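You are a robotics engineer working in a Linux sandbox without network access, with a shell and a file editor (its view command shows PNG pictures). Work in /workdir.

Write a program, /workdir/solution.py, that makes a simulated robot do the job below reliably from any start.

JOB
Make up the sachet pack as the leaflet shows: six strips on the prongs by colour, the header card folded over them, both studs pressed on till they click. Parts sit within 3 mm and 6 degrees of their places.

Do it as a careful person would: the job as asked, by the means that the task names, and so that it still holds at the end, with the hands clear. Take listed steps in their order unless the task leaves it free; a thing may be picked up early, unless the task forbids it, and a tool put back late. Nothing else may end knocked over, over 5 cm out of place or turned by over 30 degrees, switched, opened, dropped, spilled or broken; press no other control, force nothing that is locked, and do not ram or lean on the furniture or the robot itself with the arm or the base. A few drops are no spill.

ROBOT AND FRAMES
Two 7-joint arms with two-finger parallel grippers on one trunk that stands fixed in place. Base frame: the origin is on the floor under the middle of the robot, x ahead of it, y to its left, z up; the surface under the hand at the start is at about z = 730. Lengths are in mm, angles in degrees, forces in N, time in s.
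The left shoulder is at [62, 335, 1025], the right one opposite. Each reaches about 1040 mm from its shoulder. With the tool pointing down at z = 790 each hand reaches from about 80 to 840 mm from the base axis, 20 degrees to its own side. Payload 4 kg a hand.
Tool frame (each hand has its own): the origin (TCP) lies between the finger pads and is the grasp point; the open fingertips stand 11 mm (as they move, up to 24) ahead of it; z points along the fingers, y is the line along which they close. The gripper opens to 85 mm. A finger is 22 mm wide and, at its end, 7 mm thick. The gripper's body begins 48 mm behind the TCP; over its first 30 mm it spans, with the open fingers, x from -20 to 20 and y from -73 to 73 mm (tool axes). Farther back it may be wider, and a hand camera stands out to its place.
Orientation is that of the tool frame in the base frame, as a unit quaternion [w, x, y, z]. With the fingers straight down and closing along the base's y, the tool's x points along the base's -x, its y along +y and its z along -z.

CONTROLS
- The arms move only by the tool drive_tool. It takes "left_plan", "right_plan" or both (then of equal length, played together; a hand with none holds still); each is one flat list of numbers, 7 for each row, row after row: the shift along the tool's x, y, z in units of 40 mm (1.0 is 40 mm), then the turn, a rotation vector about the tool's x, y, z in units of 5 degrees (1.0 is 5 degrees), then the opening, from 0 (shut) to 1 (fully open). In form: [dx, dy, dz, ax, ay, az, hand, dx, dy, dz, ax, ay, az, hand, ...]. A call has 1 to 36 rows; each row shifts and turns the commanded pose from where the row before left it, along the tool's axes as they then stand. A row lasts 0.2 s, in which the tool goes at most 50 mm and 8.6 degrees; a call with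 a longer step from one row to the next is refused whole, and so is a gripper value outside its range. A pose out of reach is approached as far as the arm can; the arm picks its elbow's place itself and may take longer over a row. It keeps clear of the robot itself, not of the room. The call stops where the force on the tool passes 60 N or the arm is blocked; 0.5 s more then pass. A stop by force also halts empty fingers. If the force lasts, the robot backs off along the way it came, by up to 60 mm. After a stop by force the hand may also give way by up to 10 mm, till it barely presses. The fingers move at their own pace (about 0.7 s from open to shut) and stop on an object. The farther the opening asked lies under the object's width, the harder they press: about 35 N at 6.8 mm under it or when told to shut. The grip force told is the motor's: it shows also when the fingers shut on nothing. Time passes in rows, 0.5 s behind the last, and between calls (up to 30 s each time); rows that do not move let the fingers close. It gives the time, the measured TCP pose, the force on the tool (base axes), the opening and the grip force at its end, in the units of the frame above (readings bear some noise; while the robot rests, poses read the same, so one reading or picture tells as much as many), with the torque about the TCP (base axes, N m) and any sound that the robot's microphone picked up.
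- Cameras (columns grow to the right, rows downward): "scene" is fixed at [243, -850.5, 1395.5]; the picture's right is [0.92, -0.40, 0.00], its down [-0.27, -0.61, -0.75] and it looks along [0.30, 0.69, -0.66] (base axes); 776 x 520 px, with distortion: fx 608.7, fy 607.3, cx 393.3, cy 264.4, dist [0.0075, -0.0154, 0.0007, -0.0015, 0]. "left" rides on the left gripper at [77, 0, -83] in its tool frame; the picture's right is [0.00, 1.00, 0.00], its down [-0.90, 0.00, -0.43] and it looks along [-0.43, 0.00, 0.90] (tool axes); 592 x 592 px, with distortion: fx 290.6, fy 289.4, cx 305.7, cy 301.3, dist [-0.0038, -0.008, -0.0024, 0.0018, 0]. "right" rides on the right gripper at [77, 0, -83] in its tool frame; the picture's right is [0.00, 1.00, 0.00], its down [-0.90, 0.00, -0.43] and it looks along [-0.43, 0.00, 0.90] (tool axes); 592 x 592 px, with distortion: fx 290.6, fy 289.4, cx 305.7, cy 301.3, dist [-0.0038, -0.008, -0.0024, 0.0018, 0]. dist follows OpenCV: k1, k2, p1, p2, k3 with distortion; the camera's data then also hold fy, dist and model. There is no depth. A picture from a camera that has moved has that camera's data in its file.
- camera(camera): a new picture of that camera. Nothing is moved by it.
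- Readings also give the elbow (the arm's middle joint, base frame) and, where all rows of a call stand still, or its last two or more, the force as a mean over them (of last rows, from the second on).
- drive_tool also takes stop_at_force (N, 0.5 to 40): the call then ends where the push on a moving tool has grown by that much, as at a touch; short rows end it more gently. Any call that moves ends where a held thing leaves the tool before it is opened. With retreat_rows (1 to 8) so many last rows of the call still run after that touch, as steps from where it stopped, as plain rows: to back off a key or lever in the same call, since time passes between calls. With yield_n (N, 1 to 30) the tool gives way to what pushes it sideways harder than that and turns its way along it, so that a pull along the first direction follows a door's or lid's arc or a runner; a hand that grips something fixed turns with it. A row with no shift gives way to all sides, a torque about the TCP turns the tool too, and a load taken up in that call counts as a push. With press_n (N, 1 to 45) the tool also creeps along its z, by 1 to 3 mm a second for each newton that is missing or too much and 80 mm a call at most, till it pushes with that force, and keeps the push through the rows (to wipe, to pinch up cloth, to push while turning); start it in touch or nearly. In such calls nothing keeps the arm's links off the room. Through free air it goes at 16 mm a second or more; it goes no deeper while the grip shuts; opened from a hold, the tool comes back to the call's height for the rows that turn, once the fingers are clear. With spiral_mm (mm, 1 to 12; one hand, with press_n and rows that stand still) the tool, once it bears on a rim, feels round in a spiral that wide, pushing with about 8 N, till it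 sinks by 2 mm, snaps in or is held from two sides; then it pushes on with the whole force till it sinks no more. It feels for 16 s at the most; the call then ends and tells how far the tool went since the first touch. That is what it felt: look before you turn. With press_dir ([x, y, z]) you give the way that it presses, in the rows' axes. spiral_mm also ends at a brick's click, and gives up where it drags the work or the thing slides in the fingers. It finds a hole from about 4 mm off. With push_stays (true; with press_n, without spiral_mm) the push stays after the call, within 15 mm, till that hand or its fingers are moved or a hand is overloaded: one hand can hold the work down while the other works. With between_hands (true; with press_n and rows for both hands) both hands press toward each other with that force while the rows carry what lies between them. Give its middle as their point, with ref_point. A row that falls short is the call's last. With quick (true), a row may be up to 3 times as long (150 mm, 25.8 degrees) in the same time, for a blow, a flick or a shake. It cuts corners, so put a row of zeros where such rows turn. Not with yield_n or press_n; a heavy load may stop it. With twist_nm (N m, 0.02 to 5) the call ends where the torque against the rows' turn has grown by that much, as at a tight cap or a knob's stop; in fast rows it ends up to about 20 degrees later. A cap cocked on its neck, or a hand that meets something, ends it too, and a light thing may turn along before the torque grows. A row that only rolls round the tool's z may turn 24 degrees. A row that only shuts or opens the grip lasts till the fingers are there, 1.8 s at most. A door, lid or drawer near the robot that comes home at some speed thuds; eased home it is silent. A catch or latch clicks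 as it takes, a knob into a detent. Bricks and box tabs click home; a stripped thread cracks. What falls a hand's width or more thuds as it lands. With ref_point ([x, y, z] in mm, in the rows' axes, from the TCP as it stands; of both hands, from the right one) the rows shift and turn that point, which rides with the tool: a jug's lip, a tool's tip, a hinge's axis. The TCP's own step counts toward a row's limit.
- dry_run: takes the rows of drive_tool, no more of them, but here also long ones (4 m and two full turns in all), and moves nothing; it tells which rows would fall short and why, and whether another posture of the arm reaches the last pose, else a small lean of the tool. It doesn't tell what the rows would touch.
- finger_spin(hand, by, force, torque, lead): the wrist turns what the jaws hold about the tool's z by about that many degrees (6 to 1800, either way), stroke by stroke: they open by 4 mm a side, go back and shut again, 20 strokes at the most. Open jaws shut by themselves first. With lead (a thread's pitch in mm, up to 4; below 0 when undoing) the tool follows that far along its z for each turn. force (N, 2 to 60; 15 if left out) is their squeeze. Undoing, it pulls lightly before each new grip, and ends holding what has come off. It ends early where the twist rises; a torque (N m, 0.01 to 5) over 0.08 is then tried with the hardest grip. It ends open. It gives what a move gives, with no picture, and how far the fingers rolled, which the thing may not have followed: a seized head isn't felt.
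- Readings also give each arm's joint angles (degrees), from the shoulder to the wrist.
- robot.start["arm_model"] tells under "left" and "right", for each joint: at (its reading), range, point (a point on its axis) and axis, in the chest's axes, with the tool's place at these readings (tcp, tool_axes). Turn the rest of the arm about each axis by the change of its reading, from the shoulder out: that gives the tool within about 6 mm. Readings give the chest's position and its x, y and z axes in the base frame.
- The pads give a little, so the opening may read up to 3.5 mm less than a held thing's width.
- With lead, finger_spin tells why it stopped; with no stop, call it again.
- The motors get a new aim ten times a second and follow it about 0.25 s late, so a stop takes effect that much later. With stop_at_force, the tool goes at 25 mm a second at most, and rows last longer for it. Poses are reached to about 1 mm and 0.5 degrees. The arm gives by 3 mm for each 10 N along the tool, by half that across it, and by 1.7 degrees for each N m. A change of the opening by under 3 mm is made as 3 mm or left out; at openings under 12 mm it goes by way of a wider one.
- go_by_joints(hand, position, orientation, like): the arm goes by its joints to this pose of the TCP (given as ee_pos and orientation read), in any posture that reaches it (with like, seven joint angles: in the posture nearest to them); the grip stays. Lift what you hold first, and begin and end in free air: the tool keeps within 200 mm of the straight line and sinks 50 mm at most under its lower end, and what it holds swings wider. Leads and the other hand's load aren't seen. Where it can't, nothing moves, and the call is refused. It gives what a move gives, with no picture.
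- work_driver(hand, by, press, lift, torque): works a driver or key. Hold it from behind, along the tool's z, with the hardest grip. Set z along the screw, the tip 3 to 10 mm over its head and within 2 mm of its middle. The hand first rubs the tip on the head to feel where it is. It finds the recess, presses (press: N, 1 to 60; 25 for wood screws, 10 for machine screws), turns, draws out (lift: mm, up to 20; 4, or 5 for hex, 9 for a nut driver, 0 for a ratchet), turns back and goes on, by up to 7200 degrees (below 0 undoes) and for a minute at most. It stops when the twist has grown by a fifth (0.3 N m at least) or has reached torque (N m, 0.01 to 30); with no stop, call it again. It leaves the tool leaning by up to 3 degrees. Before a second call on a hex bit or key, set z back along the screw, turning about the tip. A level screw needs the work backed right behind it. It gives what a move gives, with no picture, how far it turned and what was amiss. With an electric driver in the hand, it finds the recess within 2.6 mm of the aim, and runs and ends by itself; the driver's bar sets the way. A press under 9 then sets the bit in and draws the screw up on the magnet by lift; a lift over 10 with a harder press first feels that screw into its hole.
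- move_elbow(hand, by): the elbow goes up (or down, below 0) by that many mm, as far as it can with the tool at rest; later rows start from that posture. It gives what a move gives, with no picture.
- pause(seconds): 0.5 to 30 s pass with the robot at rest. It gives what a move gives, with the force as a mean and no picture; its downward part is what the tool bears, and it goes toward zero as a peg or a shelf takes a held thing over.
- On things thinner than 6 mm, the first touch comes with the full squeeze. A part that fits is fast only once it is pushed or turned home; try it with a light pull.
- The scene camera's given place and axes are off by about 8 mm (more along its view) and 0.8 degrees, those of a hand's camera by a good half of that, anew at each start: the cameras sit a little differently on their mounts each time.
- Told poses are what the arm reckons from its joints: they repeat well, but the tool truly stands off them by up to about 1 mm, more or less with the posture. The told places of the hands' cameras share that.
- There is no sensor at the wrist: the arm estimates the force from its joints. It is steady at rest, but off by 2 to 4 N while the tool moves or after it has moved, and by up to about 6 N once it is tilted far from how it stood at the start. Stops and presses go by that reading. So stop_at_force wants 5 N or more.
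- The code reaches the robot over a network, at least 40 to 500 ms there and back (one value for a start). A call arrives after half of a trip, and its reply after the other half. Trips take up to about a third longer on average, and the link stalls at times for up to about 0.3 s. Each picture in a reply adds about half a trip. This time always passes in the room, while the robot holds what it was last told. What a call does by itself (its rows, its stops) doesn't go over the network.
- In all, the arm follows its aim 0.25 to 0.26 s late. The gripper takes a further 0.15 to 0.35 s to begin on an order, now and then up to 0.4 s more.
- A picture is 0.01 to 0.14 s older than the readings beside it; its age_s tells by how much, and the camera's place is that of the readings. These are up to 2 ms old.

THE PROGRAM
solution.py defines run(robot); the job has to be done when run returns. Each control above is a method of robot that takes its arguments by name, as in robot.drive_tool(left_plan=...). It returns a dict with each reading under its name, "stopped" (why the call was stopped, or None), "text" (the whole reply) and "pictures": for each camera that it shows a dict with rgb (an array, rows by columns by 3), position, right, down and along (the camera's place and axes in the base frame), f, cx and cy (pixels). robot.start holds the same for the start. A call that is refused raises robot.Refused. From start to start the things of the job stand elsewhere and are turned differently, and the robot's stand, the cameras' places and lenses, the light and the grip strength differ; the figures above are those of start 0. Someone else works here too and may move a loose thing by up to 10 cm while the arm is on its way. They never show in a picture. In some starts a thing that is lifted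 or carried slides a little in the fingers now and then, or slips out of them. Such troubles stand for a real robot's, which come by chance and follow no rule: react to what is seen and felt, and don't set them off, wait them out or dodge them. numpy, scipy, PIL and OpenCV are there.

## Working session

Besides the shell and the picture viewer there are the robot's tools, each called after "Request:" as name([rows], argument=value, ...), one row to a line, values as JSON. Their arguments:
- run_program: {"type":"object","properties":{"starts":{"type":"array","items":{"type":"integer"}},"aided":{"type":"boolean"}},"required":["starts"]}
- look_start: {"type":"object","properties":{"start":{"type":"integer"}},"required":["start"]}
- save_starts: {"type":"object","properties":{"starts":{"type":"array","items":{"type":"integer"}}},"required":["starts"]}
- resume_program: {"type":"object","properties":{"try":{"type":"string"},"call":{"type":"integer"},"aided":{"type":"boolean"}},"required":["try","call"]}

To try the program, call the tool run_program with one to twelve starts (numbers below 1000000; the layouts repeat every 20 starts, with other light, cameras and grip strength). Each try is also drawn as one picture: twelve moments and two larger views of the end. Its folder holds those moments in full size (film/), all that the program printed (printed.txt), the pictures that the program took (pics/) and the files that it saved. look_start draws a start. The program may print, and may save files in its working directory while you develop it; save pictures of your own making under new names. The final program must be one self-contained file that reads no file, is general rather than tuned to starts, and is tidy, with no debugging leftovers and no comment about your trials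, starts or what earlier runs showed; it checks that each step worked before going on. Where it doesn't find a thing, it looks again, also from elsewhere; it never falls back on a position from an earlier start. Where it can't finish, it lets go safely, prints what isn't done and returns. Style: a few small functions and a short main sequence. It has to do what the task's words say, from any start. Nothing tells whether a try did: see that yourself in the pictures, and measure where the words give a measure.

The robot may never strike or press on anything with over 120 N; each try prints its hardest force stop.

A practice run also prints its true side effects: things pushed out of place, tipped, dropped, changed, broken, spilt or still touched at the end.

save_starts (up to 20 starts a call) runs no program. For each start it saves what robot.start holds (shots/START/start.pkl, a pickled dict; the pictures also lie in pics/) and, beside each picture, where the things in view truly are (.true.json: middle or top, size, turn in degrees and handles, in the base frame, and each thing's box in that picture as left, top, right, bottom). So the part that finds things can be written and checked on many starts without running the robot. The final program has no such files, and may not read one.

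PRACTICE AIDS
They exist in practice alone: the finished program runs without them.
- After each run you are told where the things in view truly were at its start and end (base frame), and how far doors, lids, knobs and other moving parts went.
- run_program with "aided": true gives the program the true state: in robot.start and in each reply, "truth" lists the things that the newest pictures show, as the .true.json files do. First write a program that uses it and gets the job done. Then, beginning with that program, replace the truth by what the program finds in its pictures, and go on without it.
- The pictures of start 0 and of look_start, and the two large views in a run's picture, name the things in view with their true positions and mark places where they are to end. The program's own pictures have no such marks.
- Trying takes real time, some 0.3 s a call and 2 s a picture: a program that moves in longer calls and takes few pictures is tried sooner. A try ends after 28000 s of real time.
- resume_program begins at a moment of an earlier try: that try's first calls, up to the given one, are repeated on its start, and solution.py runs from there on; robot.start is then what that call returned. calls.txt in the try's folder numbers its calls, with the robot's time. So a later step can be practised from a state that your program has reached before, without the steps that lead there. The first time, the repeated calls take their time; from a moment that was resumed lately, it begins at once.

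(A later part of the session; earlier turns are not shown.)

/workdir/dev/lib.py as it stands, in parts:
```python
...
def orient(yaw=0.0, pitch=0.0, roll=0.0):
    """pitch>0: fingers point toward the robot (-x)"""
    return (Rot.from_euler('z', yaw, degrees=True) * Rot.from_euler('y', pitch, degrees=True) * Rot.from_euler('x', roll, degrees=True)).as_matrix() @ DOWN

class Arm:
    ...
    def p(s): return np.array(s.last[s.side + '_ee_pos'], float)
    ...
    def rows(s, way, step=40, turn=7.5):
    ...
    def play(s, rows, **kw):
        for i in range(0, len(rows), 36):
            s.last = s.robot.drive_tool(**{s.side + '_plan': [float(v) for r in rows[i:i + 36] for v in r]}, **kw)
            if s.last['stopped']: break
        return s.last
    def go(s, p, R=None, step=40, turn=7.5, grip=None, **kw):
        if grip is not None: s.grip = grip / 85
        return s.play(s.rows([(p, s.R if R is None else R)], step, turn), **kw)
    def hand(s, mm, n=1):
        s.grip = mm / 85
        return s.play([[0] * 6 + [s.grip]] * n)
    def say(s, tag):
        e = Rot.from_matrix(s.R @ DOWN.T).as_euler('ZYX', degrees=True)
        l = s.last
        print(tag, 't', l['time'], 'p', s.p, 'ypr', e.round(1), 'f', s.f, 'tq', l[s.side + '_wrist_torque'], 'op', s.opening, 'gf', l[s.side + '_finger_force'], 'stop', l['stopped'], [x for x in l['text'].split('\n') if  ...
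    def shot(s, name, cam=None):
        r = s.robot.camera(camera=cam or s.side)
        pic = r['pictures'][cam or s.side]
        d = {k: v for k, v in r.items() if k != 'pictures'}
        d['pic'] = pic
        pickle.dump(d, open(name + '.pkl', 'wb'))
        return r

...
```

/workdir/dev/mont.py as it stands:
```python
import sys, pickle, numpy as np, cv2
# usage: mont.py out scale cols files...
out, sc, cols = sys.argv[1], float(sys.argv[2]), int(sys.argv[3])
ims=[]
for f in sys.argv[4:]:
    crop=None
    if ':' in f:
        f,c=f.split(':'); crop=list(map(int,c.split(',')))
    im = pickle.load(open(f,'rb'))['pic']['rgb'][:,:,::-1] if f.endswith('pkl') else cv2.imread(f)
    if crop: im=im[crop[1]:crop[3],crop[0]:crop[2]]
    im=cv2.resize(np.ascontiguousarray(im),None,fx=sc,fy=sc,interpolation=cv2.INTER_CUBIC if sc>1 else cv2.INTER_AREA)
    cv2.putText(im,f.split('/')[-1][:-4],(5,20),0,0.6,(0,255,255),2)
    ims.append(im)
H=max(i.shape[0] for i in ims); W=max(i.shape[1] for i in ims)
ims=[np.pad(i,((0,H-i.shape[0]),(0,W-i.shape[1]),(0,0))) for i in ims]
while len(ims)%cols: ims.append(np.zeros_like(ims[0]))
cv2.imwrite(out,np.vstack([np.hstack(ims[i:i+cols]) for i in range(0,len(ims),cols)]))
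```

View /workdir/v/a.png

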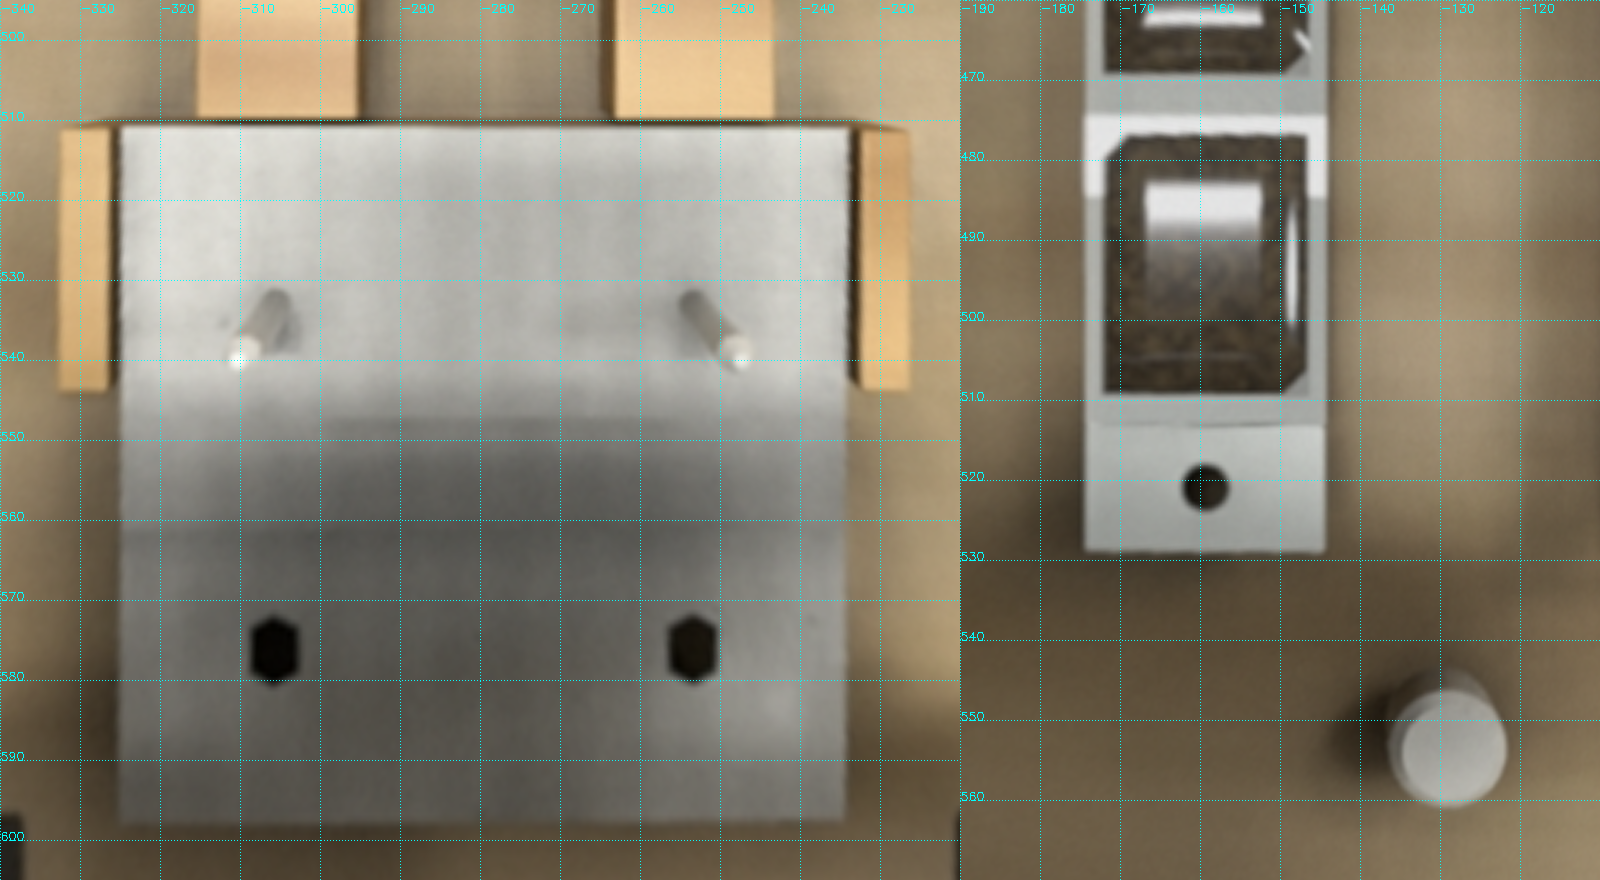

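View /workdir/v/b.png

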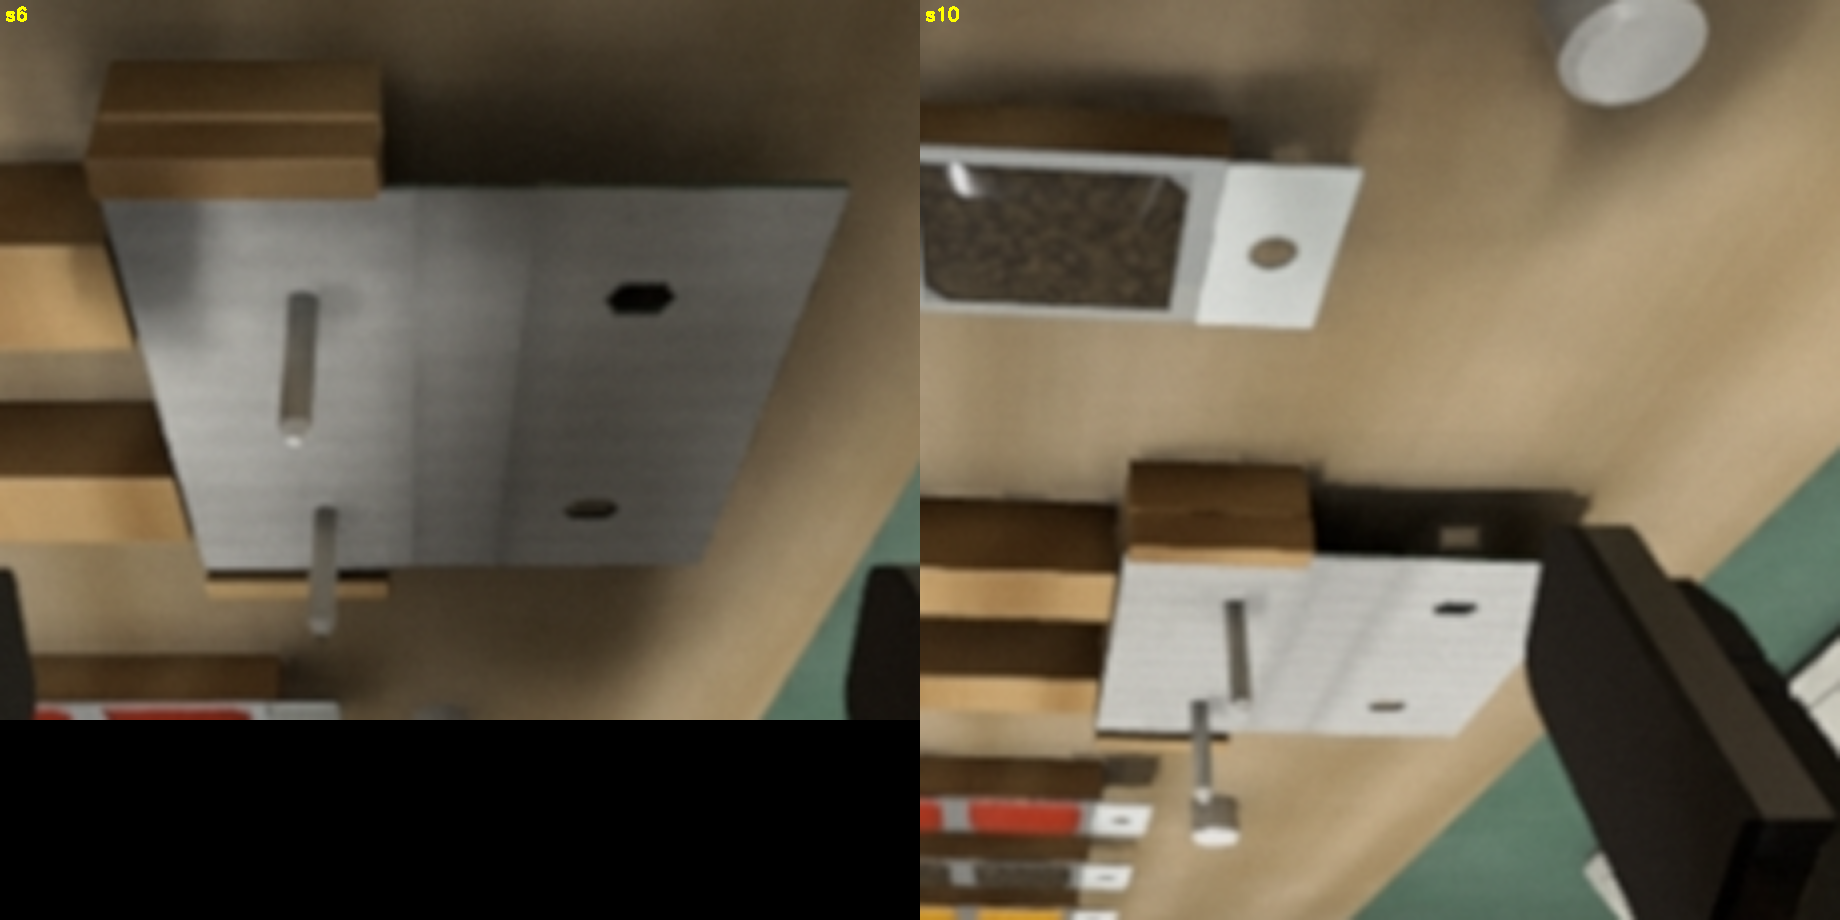

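```bash
cd /workdir; cat > dev/e2.py <<'EOF'
def show(r, pat):
    for t in r['truth']:
        if pat in t['name']: print('   ', {k: v for k, v in t.items() if k not in ('box', 'moves', 'axis', 'shut_open', 'size')})
def run(robot):
    a = Arm(robot, 'right'); l = Arm(robot, 'left')
    cx, cy = 526, -280
    l.go([440, 150, 1050], orient())
    l.go([440, 30, 830], orient(-90, 0)); l.say('l')
    l.go([440, 60, 830], orient(-90, -35)); l.say('l')
    a.last = l.last
    a.go([486, -155, 820], orient(), grip=45); a.say('a')
    a.go([486, -155, 773], orient(), step=15); a.say('a'); a.shot('s1')
    for w in (36, 31, 27):
        a.hand(w); a.say('g%d' % w)
    r = a.shot('s2'); show(r, 'pepper')
    for i, z in enumerate((790, 820, 860, 900)):
        a.go([486, -155, z], orient(), step=10); a.say('up'); r = a.shot('u%d' % i); show(r, 'pepper'); a.shot('c%d' % i, 'scene'); l.shot('l%d' % i)
EOF
cat dev/lib.py dev/e2.py > solution.py
```

```text
(no output)
```

Request:
run_program(starts=[0], aided=true)

```text
start 0: the program ran to its end; ended at 30 s after 26 calls; force stops 0; side effects: pack pepper a is still touched; picture: runs/003_start0/film.png
truly, at the start (base frame, mm): pepper strip middle [500.0, -155.0, 754.0], turned -90.0 degrees; pepper strip middle [500.0, -473.0, 754.0], turned -90.0 degrees; turmeric strip middle [500.0, -87.0, 754.0], turned -90.0 degrees; turmeric strip middle [500.0, -541.0, 754.0], turned -90.0 degrees; chilli strip middle [500.0, -19.0, 754.0], turned -90.0 degrees; chilli strip middle [500.0, -405.0, 754.0], turned -90.0 degrees; fastener stud middle [554.0, -124.0, 746.0], turned 31.0 degrees; fastener stud middle [552.0, -434.0, 746.0], turned -39.0 degrees; header card middle [526.0, -280.0, 764.0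], turned -90.0 degrees; header card spine middle [551.0, -280.0, 755.0], turned to -0.0 degrees (shut 90.0, open 0.0); sachet pack work board middle [455.0, -280.0, 744.0], turned -90.0 degrees; header card front middle [576.0, -280.0, 755.0], turned to -0.0 degrees (shut 90.0, open 0.0); second sachet of the other chilli strip middle [452.0, -405.0, 754.0], turned to 0.0 degrees (shut -60.0, open 60.0); third sachet of the other chilli strip middle [412.0, -405.0, 754.0], turned to -0.0 degrees (shut -60.0, open 60.0); second sachet of the first pepper strip middle [452.0, -155.0, 754.0], turned to 0.0 degrees (shut -60.0, open 60.0); third sachet of the first pepper strip middle [412.0, -155.0, 754.0], turned to -0.0 degrees (shut -60.0, open 60.0)
truly, at the end (base frame, mm): pepper strip middle [500.0, -155.0, 881.0], turned -90.0 degrees; pepper strip middle [500.0, -473.0, 754.0], turned -90.0 degrees; turmeric strip middle [500.0, -87.0, 754.0], turned -90.0 degrees; turmeric strip middle [500.0, -541.0, 754.0], turned -90.0 degrees; chilli strip middle [500.0, -19.0, 754.0], turned -90.0 degrees; chilli strip middle [500.0, -405.0, 754.0], turned -90.0 degrees; fastener stud middle [554.0, -124.0, 746.0], turned 31.0 degrees; fastener stud middle [552.0, -434.0, 746.0], turned -39.0 degrees; second sachet of the first pepper strip middle [462.0, -155.0, 864.0], turned to 58.2 degrees (shut -60.0, open 60.0); third sachet of the first pepper strip middle [446.0, -155.0, 827.0], turned to 16.2 degrees (shut -60.0, open 60.0); second sachet of the first chilli strip middle [452.0, -19.0, 754.0], turned to 0.0 degrees (shut -60.0, open 60.0); third sachet of the first chilli strip middle [412.0, -19.0, 754.0], turned to -0.0 degrees (shut -60.0, open 60.0); last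 sachet of the first pepper strip middle [436.0, -155.0, 788.0], turned to 3.4 degrees (shut -60.0, open 60.0); last sachet of the first chilli strip middle [372.0, -19.0, 754.0], turned to 0.0 degrees (shut -60.0, open 60.0); second sachet of the first turmeric strip middle [452.0, -87.0, 754.0], turned to 0.0 degrees (shut -60.0, open 60.0); third sachet of the first turmeric strip middle [412.0, -87.0, 754.0], turned to -0.0 degrees (shut -60.0, open 60.0)
truly, parts that move: header card spine turns from 90 (shut) to 0 (open) degrees: -0 at the start, -0 to -0 on the way, -0 at the end; header card front turns from 90 (shut) to 0 (open) degrees: -0 at the start, -0 to -0 on the way, -0 at the end; second sachet of the other chilli strip turns from -60 (shut) to 60 (open) degrees: 0 at the start, 0 to 0 on the way, 0 at the end; third sachet of the other chilli strip turns from -60 (shut) to 60 (open) degrees: -0 at the start, -0 to -0 on the way, -0 at the end; second sachet of the first pepper strip turns from -60 (shut) to 60 (open) degrees: 0 at the start, 0 to 58.2 on the way, 58.2 at the end; third sachet of the first pepper strip turns from -60 (shut) to 60 (open) degrees: -0 at the start, -11.3 to 16.2 on the way, 16.2 at the end; second sachet of the first chilli strip turns from -60 (shut) to 60 (open) degrees: 0 at the start, 0 to 0 on the way, 0 at the end; third sachet of the first chilli strip turns from -60 (shut) to 60 (open) degrees: -0 at the start, -0 to -0 on the way, -0 at the end
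: -7.2}
up t 21.4 p [ 485.4 -154.9  820.1] ypr [0.  0.2 0.2] f [-0.3 -0.2  0.6] tq [0.1, -0.03, 0.02] op 30.1 gf 10.5 stop None ["right joints allow a turn about the tool's z of: [360.0, -70.0]"]
    {'name': 'pepper strip', 'centre': [500.0, -155.0, 801.0], 'yaw': -90.0, 'tilt': 0, 'foot_top_z': [799.0, 803.0]}
    {'name': 'pepper strip', 'centre': [500.0, -473.0, 754.0], 'yaw': -90.0, 'tilt': 0, 'foot_top_z': [752.0, 756.0]}
    {'name': 'second sachet of the first pepper strip', 'centre': [455.0, -155.0, 790.0], 'pivot': [471.0, -155.0, 801.0], 'now': 32.8}
    {'name': 'third sachet of the first pepper strip', 'centre': [420.0, -154.0, 770.0], 'pivot': [438.0, -155.0, 780.0], 'now': -4.8}
    {'name': 'last sachet of the first pepper strip', 'centre': [383.0, -154.0, 757.0], 'pivot': [402.0, -154.0, 761.0], 'now': -15.6}
up t 24.6 p [ 486.2 -155.1  860.2] ypr [-0.1 -0.  -0.3] f [ 0.2 -1.4  0.1] tq [0.25, 0.21, -0.11] op 30.1 gf 9.9 stop None ["right joints allow a turn about the tool's z of: [360.0, -70.0]"]
    {'name': 'pepper strip', 'centre': [500.0, -155.0, 841.0], 'yaw': -90.0, 'tilt': 0, 'foot_top_z': [839.0, 844.0]}
    {'name': 'pepper strip', 'centre': [500.0, -473.0, 754.0], 'yaw': -90.0, 'tilt': 0, 'foot_top_z': [752.0, 756.0]}
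    {'name': 'second sachet of the first pepper strip', 'centre': [458.0, -155.0, 827.0], 'pivot': [472.0, -155.0, 841.0], 'now': 45.2}
    {'name': 'third sachet of the first pepper strip', 'centre': [432.0, -155.0, 797.0], 'pivot': [444.0, -155.0, 813.0], 'now': 7.6}
    {'name': 'last sachet of the first pepper strip', 'centre': [406.0, -155.0, 767.0], 'pivot': [420.0, -155.0, 781.0], 'now': -6.5}
up t 27.8 p [ 486.  -155.1  899.1] ypr [-0.  -0.1  0.1] f [ 0.7 -0.8 -0.4] tq [0.22, 0.17, -0.13] op 30.1 gf 9.4 stop None ["right joints allow a turn about the tool's z of: [360.0, -70.0]"]
    {'name': 'pepper strip', 'centre': [500.0, -155.0, 881.0], 'yaw': -90.0, 'tilt': 0, 'foot_top_z': [879.0, 883.0]}
    {'name': 'pepper strip', 'centre': [500.0, -473.0, 754.0], 'yaw': -90.0, 'tilt': 0, 'foot_top_z': [752.0, 756.0]}
    {'name': 'second sachet of the first pepper strip', 'centre': [462.0, -155.0, 864.0], 'pivot': [472.0, -155.0, 881.0], 'now': 57.9}
    {'name': 'third sachet of the first pepper strip', 'centre': [446.0, -155.0, 827.0], 'pivot': [451.0, -155.0, 847.0], 'now': 16.1}
    {'name': 'last sachet of the first pepper strip', 'centre': [436.0, -155.0, 789.0], 'pivot': [440.0, -155.0, 808.0], 'now': 3.4}
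```

```bash
cd /workdir; R=runs/003_start0; grep -v "^    " $R/printed.txt | cut -c1-170; python3 dev/mont.py v/a.png 0.8 3 $R/{s1,s2,u1,u3,l1,l3}.pkl
```

```text
l t 5.2 p [440.4  30.2 830. ] ypr [-89.8  -0.2  -0.2] f [-0.4  0.6 -0.2] tq [-0.03, 0.12, 0.15] op 85.0 gf 0.1 stop None ["left joints allow a turn about the tool's z of:
l t 7.1 p [439.9  49.7 828.2] ypr [-89.5 -20.7  -0.4] f [ 0.4 -1.3  1.3] tq [0.24, 0.15, 0.22] op 85.0 gf 0.0 stop None ['left hand out of reach, approached as far as the
a t 9.8 p [ 485.9 -154.1  819.6] ypr [ 0.   0.  -0.1] f [-0.9  0.5  1. ] tq [0.11, 0.07, -0.1] op 45.1 gf 0.1 stop None ["right joints allow a turn about the tool's z of:
a t 11.4 p [ 485.4 -155.2  772.3] ypr [0. 0. 0.] f [ 0.3 -0.6  0.7] tq [0.19, 0.23, 0.0] op 45.1 gf 0.1 stop None ["right joints allow a turn about the tool's z of: [360.
g36 t 13.5 p [ 485.6 -155.4  772.7] ypr [ 0.  -0.1  0. ] f [ 0.4 -0.8  0.7] tq [0.22, 0.24, 0.0] op 36.4 gf 0.1 stop None ["right joints allow a turn about the tool's z o
g31 t 15.0 p [ 485.6 -155.4  772.7] ypr [ 0.  -0.1  0. ] f [ 0.4 -0.8  0.7] tq [0.21, 0.24, 0.0] op 31.1 gf 0.0 stop None ["right joints allow a turn about the tool's z o
g27 t 16.4 p [ 485.6 -155.4  772.7] ypr [ 0.  -0.1  0. ] f [ 0.4 -0.8  0.7] tq [0.21, 0.24, 0.0] op 30.1 gf 10.1 stop None ["right joints allow a turn about the tool's z 
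up t 18.3 p [ 486.6 -154.9  790.5] ypr [-0.1 -0.1  0. ] f [-1.8 -0.5  0.3] tq [0.04, -0.2, 0.0] op 30.1 gf 9.8 stop None ["right joints allow a turn about the tool's z of
up t 21.4 p [ 485.4 -154.9  820.1] ypr [0.  0.2 0.2] f [-0.3 -0.2  0.6] tq [0.1, -0.03, 0.02] op 30.1 gf 10.5 stop None ["right joints allow a turn about the tool's z of:
up t 24.6 p [ 486.2 -155.1  860.2] ypr [-0.1 -0.  -0.3] f [ 0.2 -1.4  0.1] tq [0.25, 0.21, -0.11] op 30.1 gf 9.9 stop None ["right joints allow a turn about the tool's z 
up t 27.8 p [ 486.  -155.1  899.1] ypr [-0.  -0.1  0.1] f [ 0.7 -0.8 -0.4] tq [0.22, 0.17, -0.13] op 30.1 gf 9.4 stop None ["right joints allow a turn about the tool's z 
```

View /workdir/v/a.png

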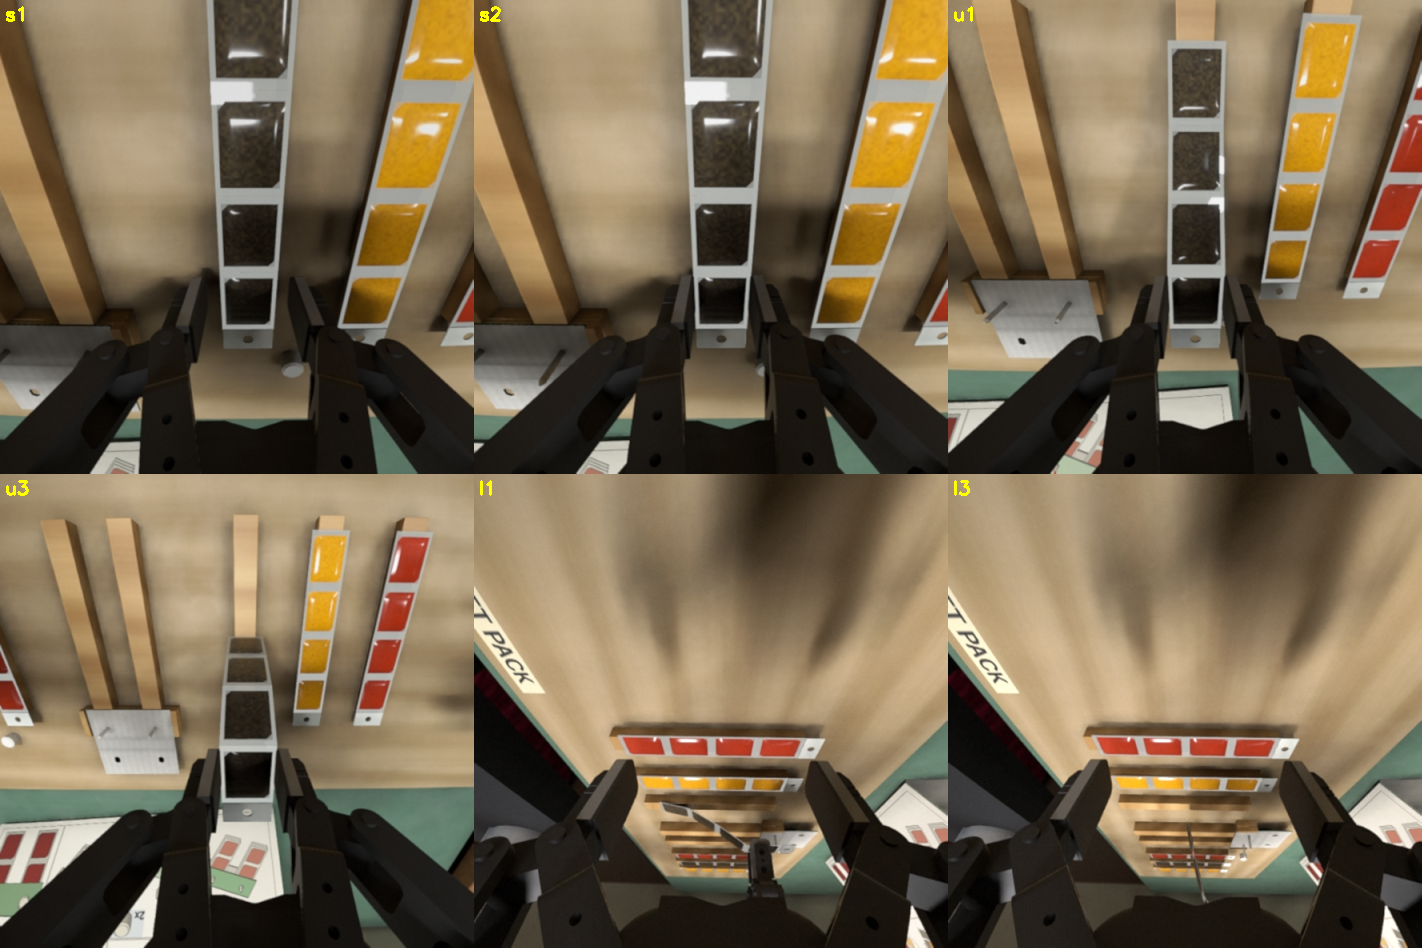

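```bash
cd /workdir; cat >> dev/lib.py <<'EOF'
def show(r, pat):
    for t in r['truth']:
        if pat in t['name']: print('   ', {k: v for k, v in t.items() if k not in ('box', 'moves', 'axis', 'shut_open', 'size')})
def settle(a, p, R, tol=0.3, n=4):
    for i in range(n):
        e = np.array(p) - a.p
        if np.linalg.norm(e) < tol: break
        a.play(a.rows([(p, R)]))
        print('      settle', e.round(1), '->', (np.array(p) - a.p).round(1))
EOF
cat > dev/e3.py <<'EOF'
def run(robot):
    a = Arm(robot, 'right'); l = Arm(robot, 'left')
    cx, cy = 526, -280
    l.go([400, 260, 1050], orient())
    a.last = l.last
    D = orient()
    jobs = [(125, 26), (-193, -26), (193, 26), (-261, -26), (261, 26), (-125, -26)]
    for k, (sy, py) in enumerate(jobs):
        layer = k // 2
        sx, sy = cx - 26 - 14, cy + sy
        a.grip = 42 / 85
        a.play(a.rows([([sx, sy, max(850, a.p[2])], D), ([sx, sy, 790], D)]))
        a.go([sx, sy, 774], D, step=8); settle(a, [sx, sy, 774], D)
        a.hand(32); a.hand(27); a.say('grip')
        px, py = cx + 4 - 34, cy + py
        z0 = 757 + 4 * layer + 20
        way = [([sx, sy, 820], D), ([sx, sy, 915], D), ([px - 72, py, 915], D)]
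        a.play(a.rows(way, step=25))
        way = [([px - 72, py, z0 + 113], D), ([px - 33, py, z0 + 82], D), ([px - 12, py, z0 + 50], D), ([px, py, 803], D)]
        a.play(a.rows(way, step=15))
        settle(a, [px, py, 803], D)
        r = a.shot('a%d' % k); show(r, 'strip')
        a.go([px, py, z0 + 1.5], D, step=4, stop_at_force=6); a.say('down')
        a.shot('b%d' % k)
        a.hand(38)
        a.go([px, py, 830], D)
        r = a.shot('c%d' % k); show(r, 'strip')
    a.go([cx, cy, 850], D, grip=85)
    r = a.shot('end'); show(r, '')
EOF
cat dev/lib.py dev/e3.py > solution.py
```

```text
(no output)
```

Request:
run_program(starts=[0], aided=true)

```text
start 0: the program ran to its end; ended at 174 s after 119 calls; force stops 0; side effects: none; picture: runs/004_start0/film.png
truly, at the start (base frame, mm): pepper strip middle [500.0, -155.0, 754.0], turned -90.0 degrees; pepper strip middle [500.0, -473.0, 754.0], turned -90.0 degrees; turmeric strip middle [500.0, -87.0, 754.0], turned -90.0 degrees; turmeric strip middle [500.0, -541.0, 754.0], turned -90.0 degrees; chilli strip middle [500.0, -19.0, 754.0], turned -90.0 degrees; chilli strip middle [500.0, -405.0, 754.0], turned -90.0 degrees; fastener stud middle [554.0, -124.0, 746.0], turned 31.0 degrees; fastener stud middle [552.0, -434.0, 746.0], turned -39.0 degrees; header card middle [526.0, -280.0, 764.0], turned -90.0 degrees; header card spine middle [551.0, -280.0, 755.0], turned to -0.0 degrees (shut 90.0, open 0.0); sachet pack work board middle [455.0, -280.0, 744.0], turned -90.0 degrees; header card front middle [576.0, -280.0, 755.0], turned to -0.0 degrees (shut 90.0, open 0.0); second sachet of the other chilli strip middle [452.0, -405.0, 754.0], turned to 0.0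 degrees (shut -60.0, open 60.0); third sachet of the other chilli strip middle [412.0, -405.0, 754.0], turned to -0.0 degrees (shut -60.0, open 60.0); second sachet of the first pepper strip middle [452.0, -155.0, 754.0], turned to 0.0 degrees (shut -60.0, open 60.0); third sachet of the first pepper strip middle [412.0, -155.0, 754.0], turned to -0.0 degrees (shut -60.0, open 60.0)
truly, at the end (base frame, mm): pepper strip middle [510.0, -254.0, 757.0], turned -90.0 degrees; pepper strip middle [510.0, -306.0, 757.0], turned -90.0 degrees; turmeric strip middle [511.0, -254.0, 761.0], turned -90.0 degrees; turmeric strip middle [510.0, -306.0, 761.0], turned -90.0 degrees; chilli strip middle [511.0, -255.0, 765.0], turned -90.0 degrees; chilli strip middle [510.0, -306.0, 765.0], turned -90.0 degrees; fastener stud middle [554.0, -124.0, 746.0], turned 31.0 degrees; fastener stud middle [552.0, -434.0, 746.0], turned -39.0 degrees; header card middle [526.0, -280.0, 764.0], turned -90.0 degrees; header card spine middle [551.0, -280.0, 755.0], turned to -0.0 degrees (shut 90.0, open 0.0); header card front middle [576.0, -280.0, 755.0], turned to -0.0 degrees (shut 90.0, open 0.0); second sachet of the first chilli strip middle [463.0, -254.0, 765.0], turned to 0.0 degrees (shut -60.0, open 60.0); second sachet of the other chilli strip middle [462.0, -306.0, 765.0], turned to 0.0 degrees (shut -60.0, open 60.0); second sachet of the first turmeric strip middle [462.0, -254.0, 761.0], turned to 0.0 degrees (shut -60.0, open 60.0); second sachet of the other turmeric strip middle [462.0, -306.0, 761.0], turned to 0.0 degrees (shut -60.0, open 60.0); second sachet of the first pepper strip middle [462.0, -254.0, 757.0], turned to 0.0 degrees (shut -60.0, open 60.0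)
truly, parts that move: header card spine turns from 90 (shut) to 0 (open) degrees: -0 at the start, -0 to -0 on the way, -0 at the end; header card front turns from 90 (shut) to 0 (open) degrees: -0 at the start, -0 to -0 on the way, -0 at the end; second sachet of the other chilli strip turns from -60 (shut) to 60 (open) degrees: 0 at the start, -0.1 to 57.1 on the way, 0 at the end; third sachet of the other chilli strip turns from -60 (shut) to 60 (open) degrees: -0 at the start, -0 to 15.8 on the way, 15.8 at the end; second sachet of the first pepper strip turns from -60 (shut) to 60 (open) degrees: 0 at the start, 0 to 57.7 on the way, 0 at the end; third sachet of the first pepper strip turns from -60 (shut) to 60 (open) degrees: -0 at the start, -9.8 to 16 on the way, -0 at the end; second sachet of the first turmeric strip turns from -60 (shut) to 60 (open) degrees: 0 at the start, -0.1 to 58.6 on the way, 0 at the end; third sachet of the first turmeric strip turns from -60 (shut) to 60 (open) degrees: -0 at the start, -10.2 to 16.4 on the way, -0 at the end
p', 'centre': [462.0, -306.0, 757.0], 'pivot': [482.0, -306.0, 757.0], 'now': 0.0}
    {'name': 'second sachet of the first chilli strip', 'centre': [463.0, -254.0, 765.0], 'pivot': [483.0, -254.0, 765.0], 'now': 0.0}
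    {'name': 'second sachet of the first turmeric strip', 'centre': [462.0, -254.0, 761.0], 'pivot': [482.0, -254.0, 761.0], 'now': 0.0}
    {'name': 'second sachet of the first pepper strip', 'centre': [462.0, -254.0, 757.0], 'pivot': [482.0, -254.0, 757.0], 'now': 0.0}
    {'name': 'pepper strip', 'centre': [510.0, -254.0, 757.0], 'yaw': -90.0, 'tilt': 0, 'foot_top_z': [755.0, 759.0]}
    {'name': 'pepper strip', 'centre': [510.0, -306.0, 757.0], 'yaw': -90.0, 'tilt': 0, 'foot_top_z': [755.0, 759.0]}
    {'name': 'turmeric strip', 'centre': [511.0, -254.0, 761.0], 'yaw': -90.0, 'tilt': 0, 'foot_top_z': [759.0, 763.0]}
    {'name': 'turmeric strip', 'centre': [510.0, -306.0, 761.0], 'yaw': -90.0, 'tilt': 0, 'foot_top_z': [759.0, 763.0]}
    {'name': 'chilli strip', 'centre': [511.0, -255.0, 765.0], 'yaw': -90.0, 'tilt': 0, 'foot_top_z': [763.0, 767.0]}
    {'name': 'chilli strip', 'centre': [510.0, -306.0, 765.0], 'yaw': -90.0, 'tilt': 0, 'foot_top_z': [763.0, 767.0]}
    {'name': 'fastener stud', 'centre': [554.0, -124.0, 746.0], 'yaw': 31.0, 'tilt': 0, 'foot_top_z': [740.0, 752.0]}
    {'name': 'fastener stud', 'centre': [552.0, -434.0, 746.0], 'yaw': -39.0, 'tilt': 0, 'foot_top_z': [740.0, 752.0]}
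    {'name': 'header card', 'centre': [526.0, -280.0, 764.0], 'yaw': -90.0, 'tilt': 0, 'foot_top_z': [751.0, 777.0]}
    {'name': 'header card spine', 'centre': [551.0, -280.0, 755.0], 'pivot': [544.0, -280.0, 755.0], 'now': -0.0}
    {'name': 'header card front', 'centre': [576.0, -280.0, 755.0], 'handles': [[586.0, -280.0, 755.0]], 'pivot': [558.0, -280.0, 755.0], 'now': -0.0}
    {'name': 'second sachet of the first chilli strip', 'centre': [463.0, -254.0, 765.0], 'pivot': [483.0, -254.0, 765.0], 'now': 0.0}
    {'name': 'second sachet of the other chilli strip', 'centre': [462.0, -306.0, 765.0], 'pivot': [482.0, -306.0, 765.0], 'now': 0.0}
    {'name': 'second sachet of the first turmeric strip', 'centre': [462.0, -254.0, 761.0], 'pivot': [482.0, -254.0, 761.0], 'now': 0.0}
    {'name': 'second sachet of the other turmeric strip', 'centre': [462.0, -306.0, 761.0], 'pivot': [482.0, -306.0, 761.0], 'now': 0.0}
    {'name': 'second sachet of the first pepper strip', 'centre': [462.0, -254.0, 757.0], 'pivot': [482.0, -254.0, 757.0], 'now': 0.0}
```

```bash
cd /workdir; R=runs/004_start0; grep -v "^    {" $R/printed.txt | cut -c1-150 | head -50; python3 dev/mont.py v/a.png 2 4 $R/{a0,b0,a2,b2,a4,b4,c4}.pkl:200,330,420,520 $R/end.pkl:200,200,420,390
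```

```text
      settle [ 0.1 -0.3 -0.1] -> [-0.7  0.1 -0.6]
      settle [-0.7  0.1 -0.6] -> [-0.3  0.2  0.3]
      settle [-0.3  0.2  0.3] -> [ 0.9 -0.1 -0.7]
      settle [ 0.9 -0.1 -0.7] -> [-0.5  0.5  0.9]
grip t 14.8 p [ 486.5 -154.9  773.5] ypr [-0.1 -0.3  0. ] f [-0.8 -0.6  0.7] tq [0.14, 0.01, 0.0] op 30.1 gf 9.8 stop None ["right joints allow a turn
      settle [-0.4 -0.6  0.9] -> [ 0.2  0.8 -0.8]
      settle [ 0.2  0.8 -0.8] -> [-0.2 -1.   0.3]
      settle [-0.2 -1.   0.3] -> [0.2 0.3 0.1]
      settle [0.2 0.3 0.1] -> [0.3 0.4 0.1]
down t 28.0 p [ 496.5 -253.6  778.6] ypr [ 0.2  0.1 -0.2] f [ 0.  -0.3  0. ] tq [0.22, 0.08, -0.14] op 30.1 gf 9.9 stop None ["right joints allow a tu
      settle [-0.7  0.  -0.7] -> [-0.4  0.2  0.3]
      settle [-0.4  0.2  0.3] -> [ 0.3 -0.1  0.1]
      settle [ 0.3 -0.1  0.1] -> [0.2 0.1 0. ]
grip t 41.6 p [ 485.8 -473.1  774.1] ypr [-0.1  0.1  0.1] f [-1.4 -1.3  0.6] tq [0.35, 0.08, -0.11] op 30.1 gf 9.9 stop None ["right joints allow a tu
      settle [ 0.6 -1.   1.3] -> [-0.4  0.9 -0.4]
      settle [-0.4  0.9 -0.4] -> [ 0.1 -0.5 -0.5]
      settle [ 0.1 -0.5 -0.5] -> [-0.6  0.1 -0.2]
      settle [-0.6  0.1 -0.2] -> [ 0.1 -0.2  0.4]
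down t 55.5 p [ 495.8 -305.5  778.5] ypr [-0.1  0.1 -0.3] f [ 0.6 -0.3  1.6] tq [0.22, 0.11, -0.13] op 30.1 gf 10.1 stop None ["right joints allow a t
      settle [ 0.1  0.2 -0.3] -> [-0.6  0.4 -0.7]
      settle [-0.6  0.4 -0.7] -> [0.  0.3 0.6]
      settle [0.  0.3 0.6] -> [-0.8 -0.7 -0.5]
      settle [-0.8 -0.7 -0.5] -> [0.8 0.3 0.5]
grip t 70.5 p [485.4 -87.3 773.6] ypr [-0.3 -0.  -0.3] f [ 0.4 -0.3  1.4] tq [0.18, 0.15, 0.05] op 30.1 gf 9.7 stop None ["right joints allow a turn a
      settle [-1.4 -0.7  0.2] -> [ 0.5  0.4 -0.6]
      settle [ 0.5  0.4 -0.6] -> [-0.2  0.  -0.6]
      settle [-0.2  0.  -0.6] -> [-0.4  0.2  0.3]
      settle [-0.4  0.2  0.3] -> [ 0.7 -0.4  0.5]
down t 84.5 p [ 495.6 -254.   782.4] ypr [0.1 0.1 0.2] f [0.2 0.  0.3] tq [0.1, 0.15, -0.03] op 30.1 gf 9.4 stop None ["right joints allow a turn abou
      settle [ 0.4  0.5 -0.4] -> [-0.9  0.3 -0.2]
      settle [-0.9  0.3 -0.2] -> [ 0.3 -0.1 -0.3]
      settle [ 0.3 -0.1 -0.3] -> [ 0.4 -1.1  0.4]
      settle [ 0.4 -1.1  0.4] -> [-0.4  0.9 -0.1]
grip t 99.7 p [ 486.4 -541.8  774.1] ypr [-0.2  0.1 -0.1] f [-0.1  0.5  0.8] tq [0.06, 0.14, -0.09] op 30.1 gf 9.4 stop None ["right joints allow a tu
      settle [ 0.  -0.4  1.3] -> [ 0.1  0.  -0.2]
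down t 110.6 p [ 496.2 -305.9  782.8] ypr [-0.1  0.1  0.2] f [-1.1 -0.7  1.5] tq [0.23, 0.02, 0.12] op 30.1 gf 9.6 stop None ["right joints allow a tu
      settle [-0.6  0.6  0.4] -> [ 0.4  0.1 -0.2]
      settle [ 0.4  0.1 -0.2] -> [ 0.4  0.  -0.3]
      settle [ 0.4  0.  -0.3] -> [-1.5 -0.8 -0.4]
      settle [-1.5 -0.8 -0.4] -> [ 0.1  0.1 -0.7]
grip t 126.0 p [485.5 -18.9 774.1] ypr [-0.1  0.2 -0.5] f [-0.4 -0.7  0.6] tq [0.24, -0.02, 0.0] op 30.1 gf 9.8 stop None ["right joints allow a turn 
      settle [-1.3  0.5  1.1] -> [0.1 0.2 0.2]
      settle [0.1 0.2 0.2] -> [ 0.3  0.2 -1. ]
      settle [ 0.3  0.2 -1. ] -> [-0.2 -0.5  0.4]
      settle [-0.2 -0.5  0.4] -> [0.1 0.  0.4]
down t 140.2 p [ 496.1 -254.5  786.6] ypr [-0.1  0.1  0.1] f [ 0.2 -1.   0.3] tq [0.37, 0.21, -0.01] op 30.1 gf 10.3 stop None ["right joints allow a 
      settle [1.1 0.1 0.1] -> [ 0.   0.5 -0.2]
      settle [ 0.   0.5 -0.2] -> [-0.6 -0.4 -0.2]
      settle [-0.6 -0.4 -0.2] -> [0.3 0.6 0. ]
      settle [0.3 0.6 0. ] -> [-0.6 -0.6  0.5]
```

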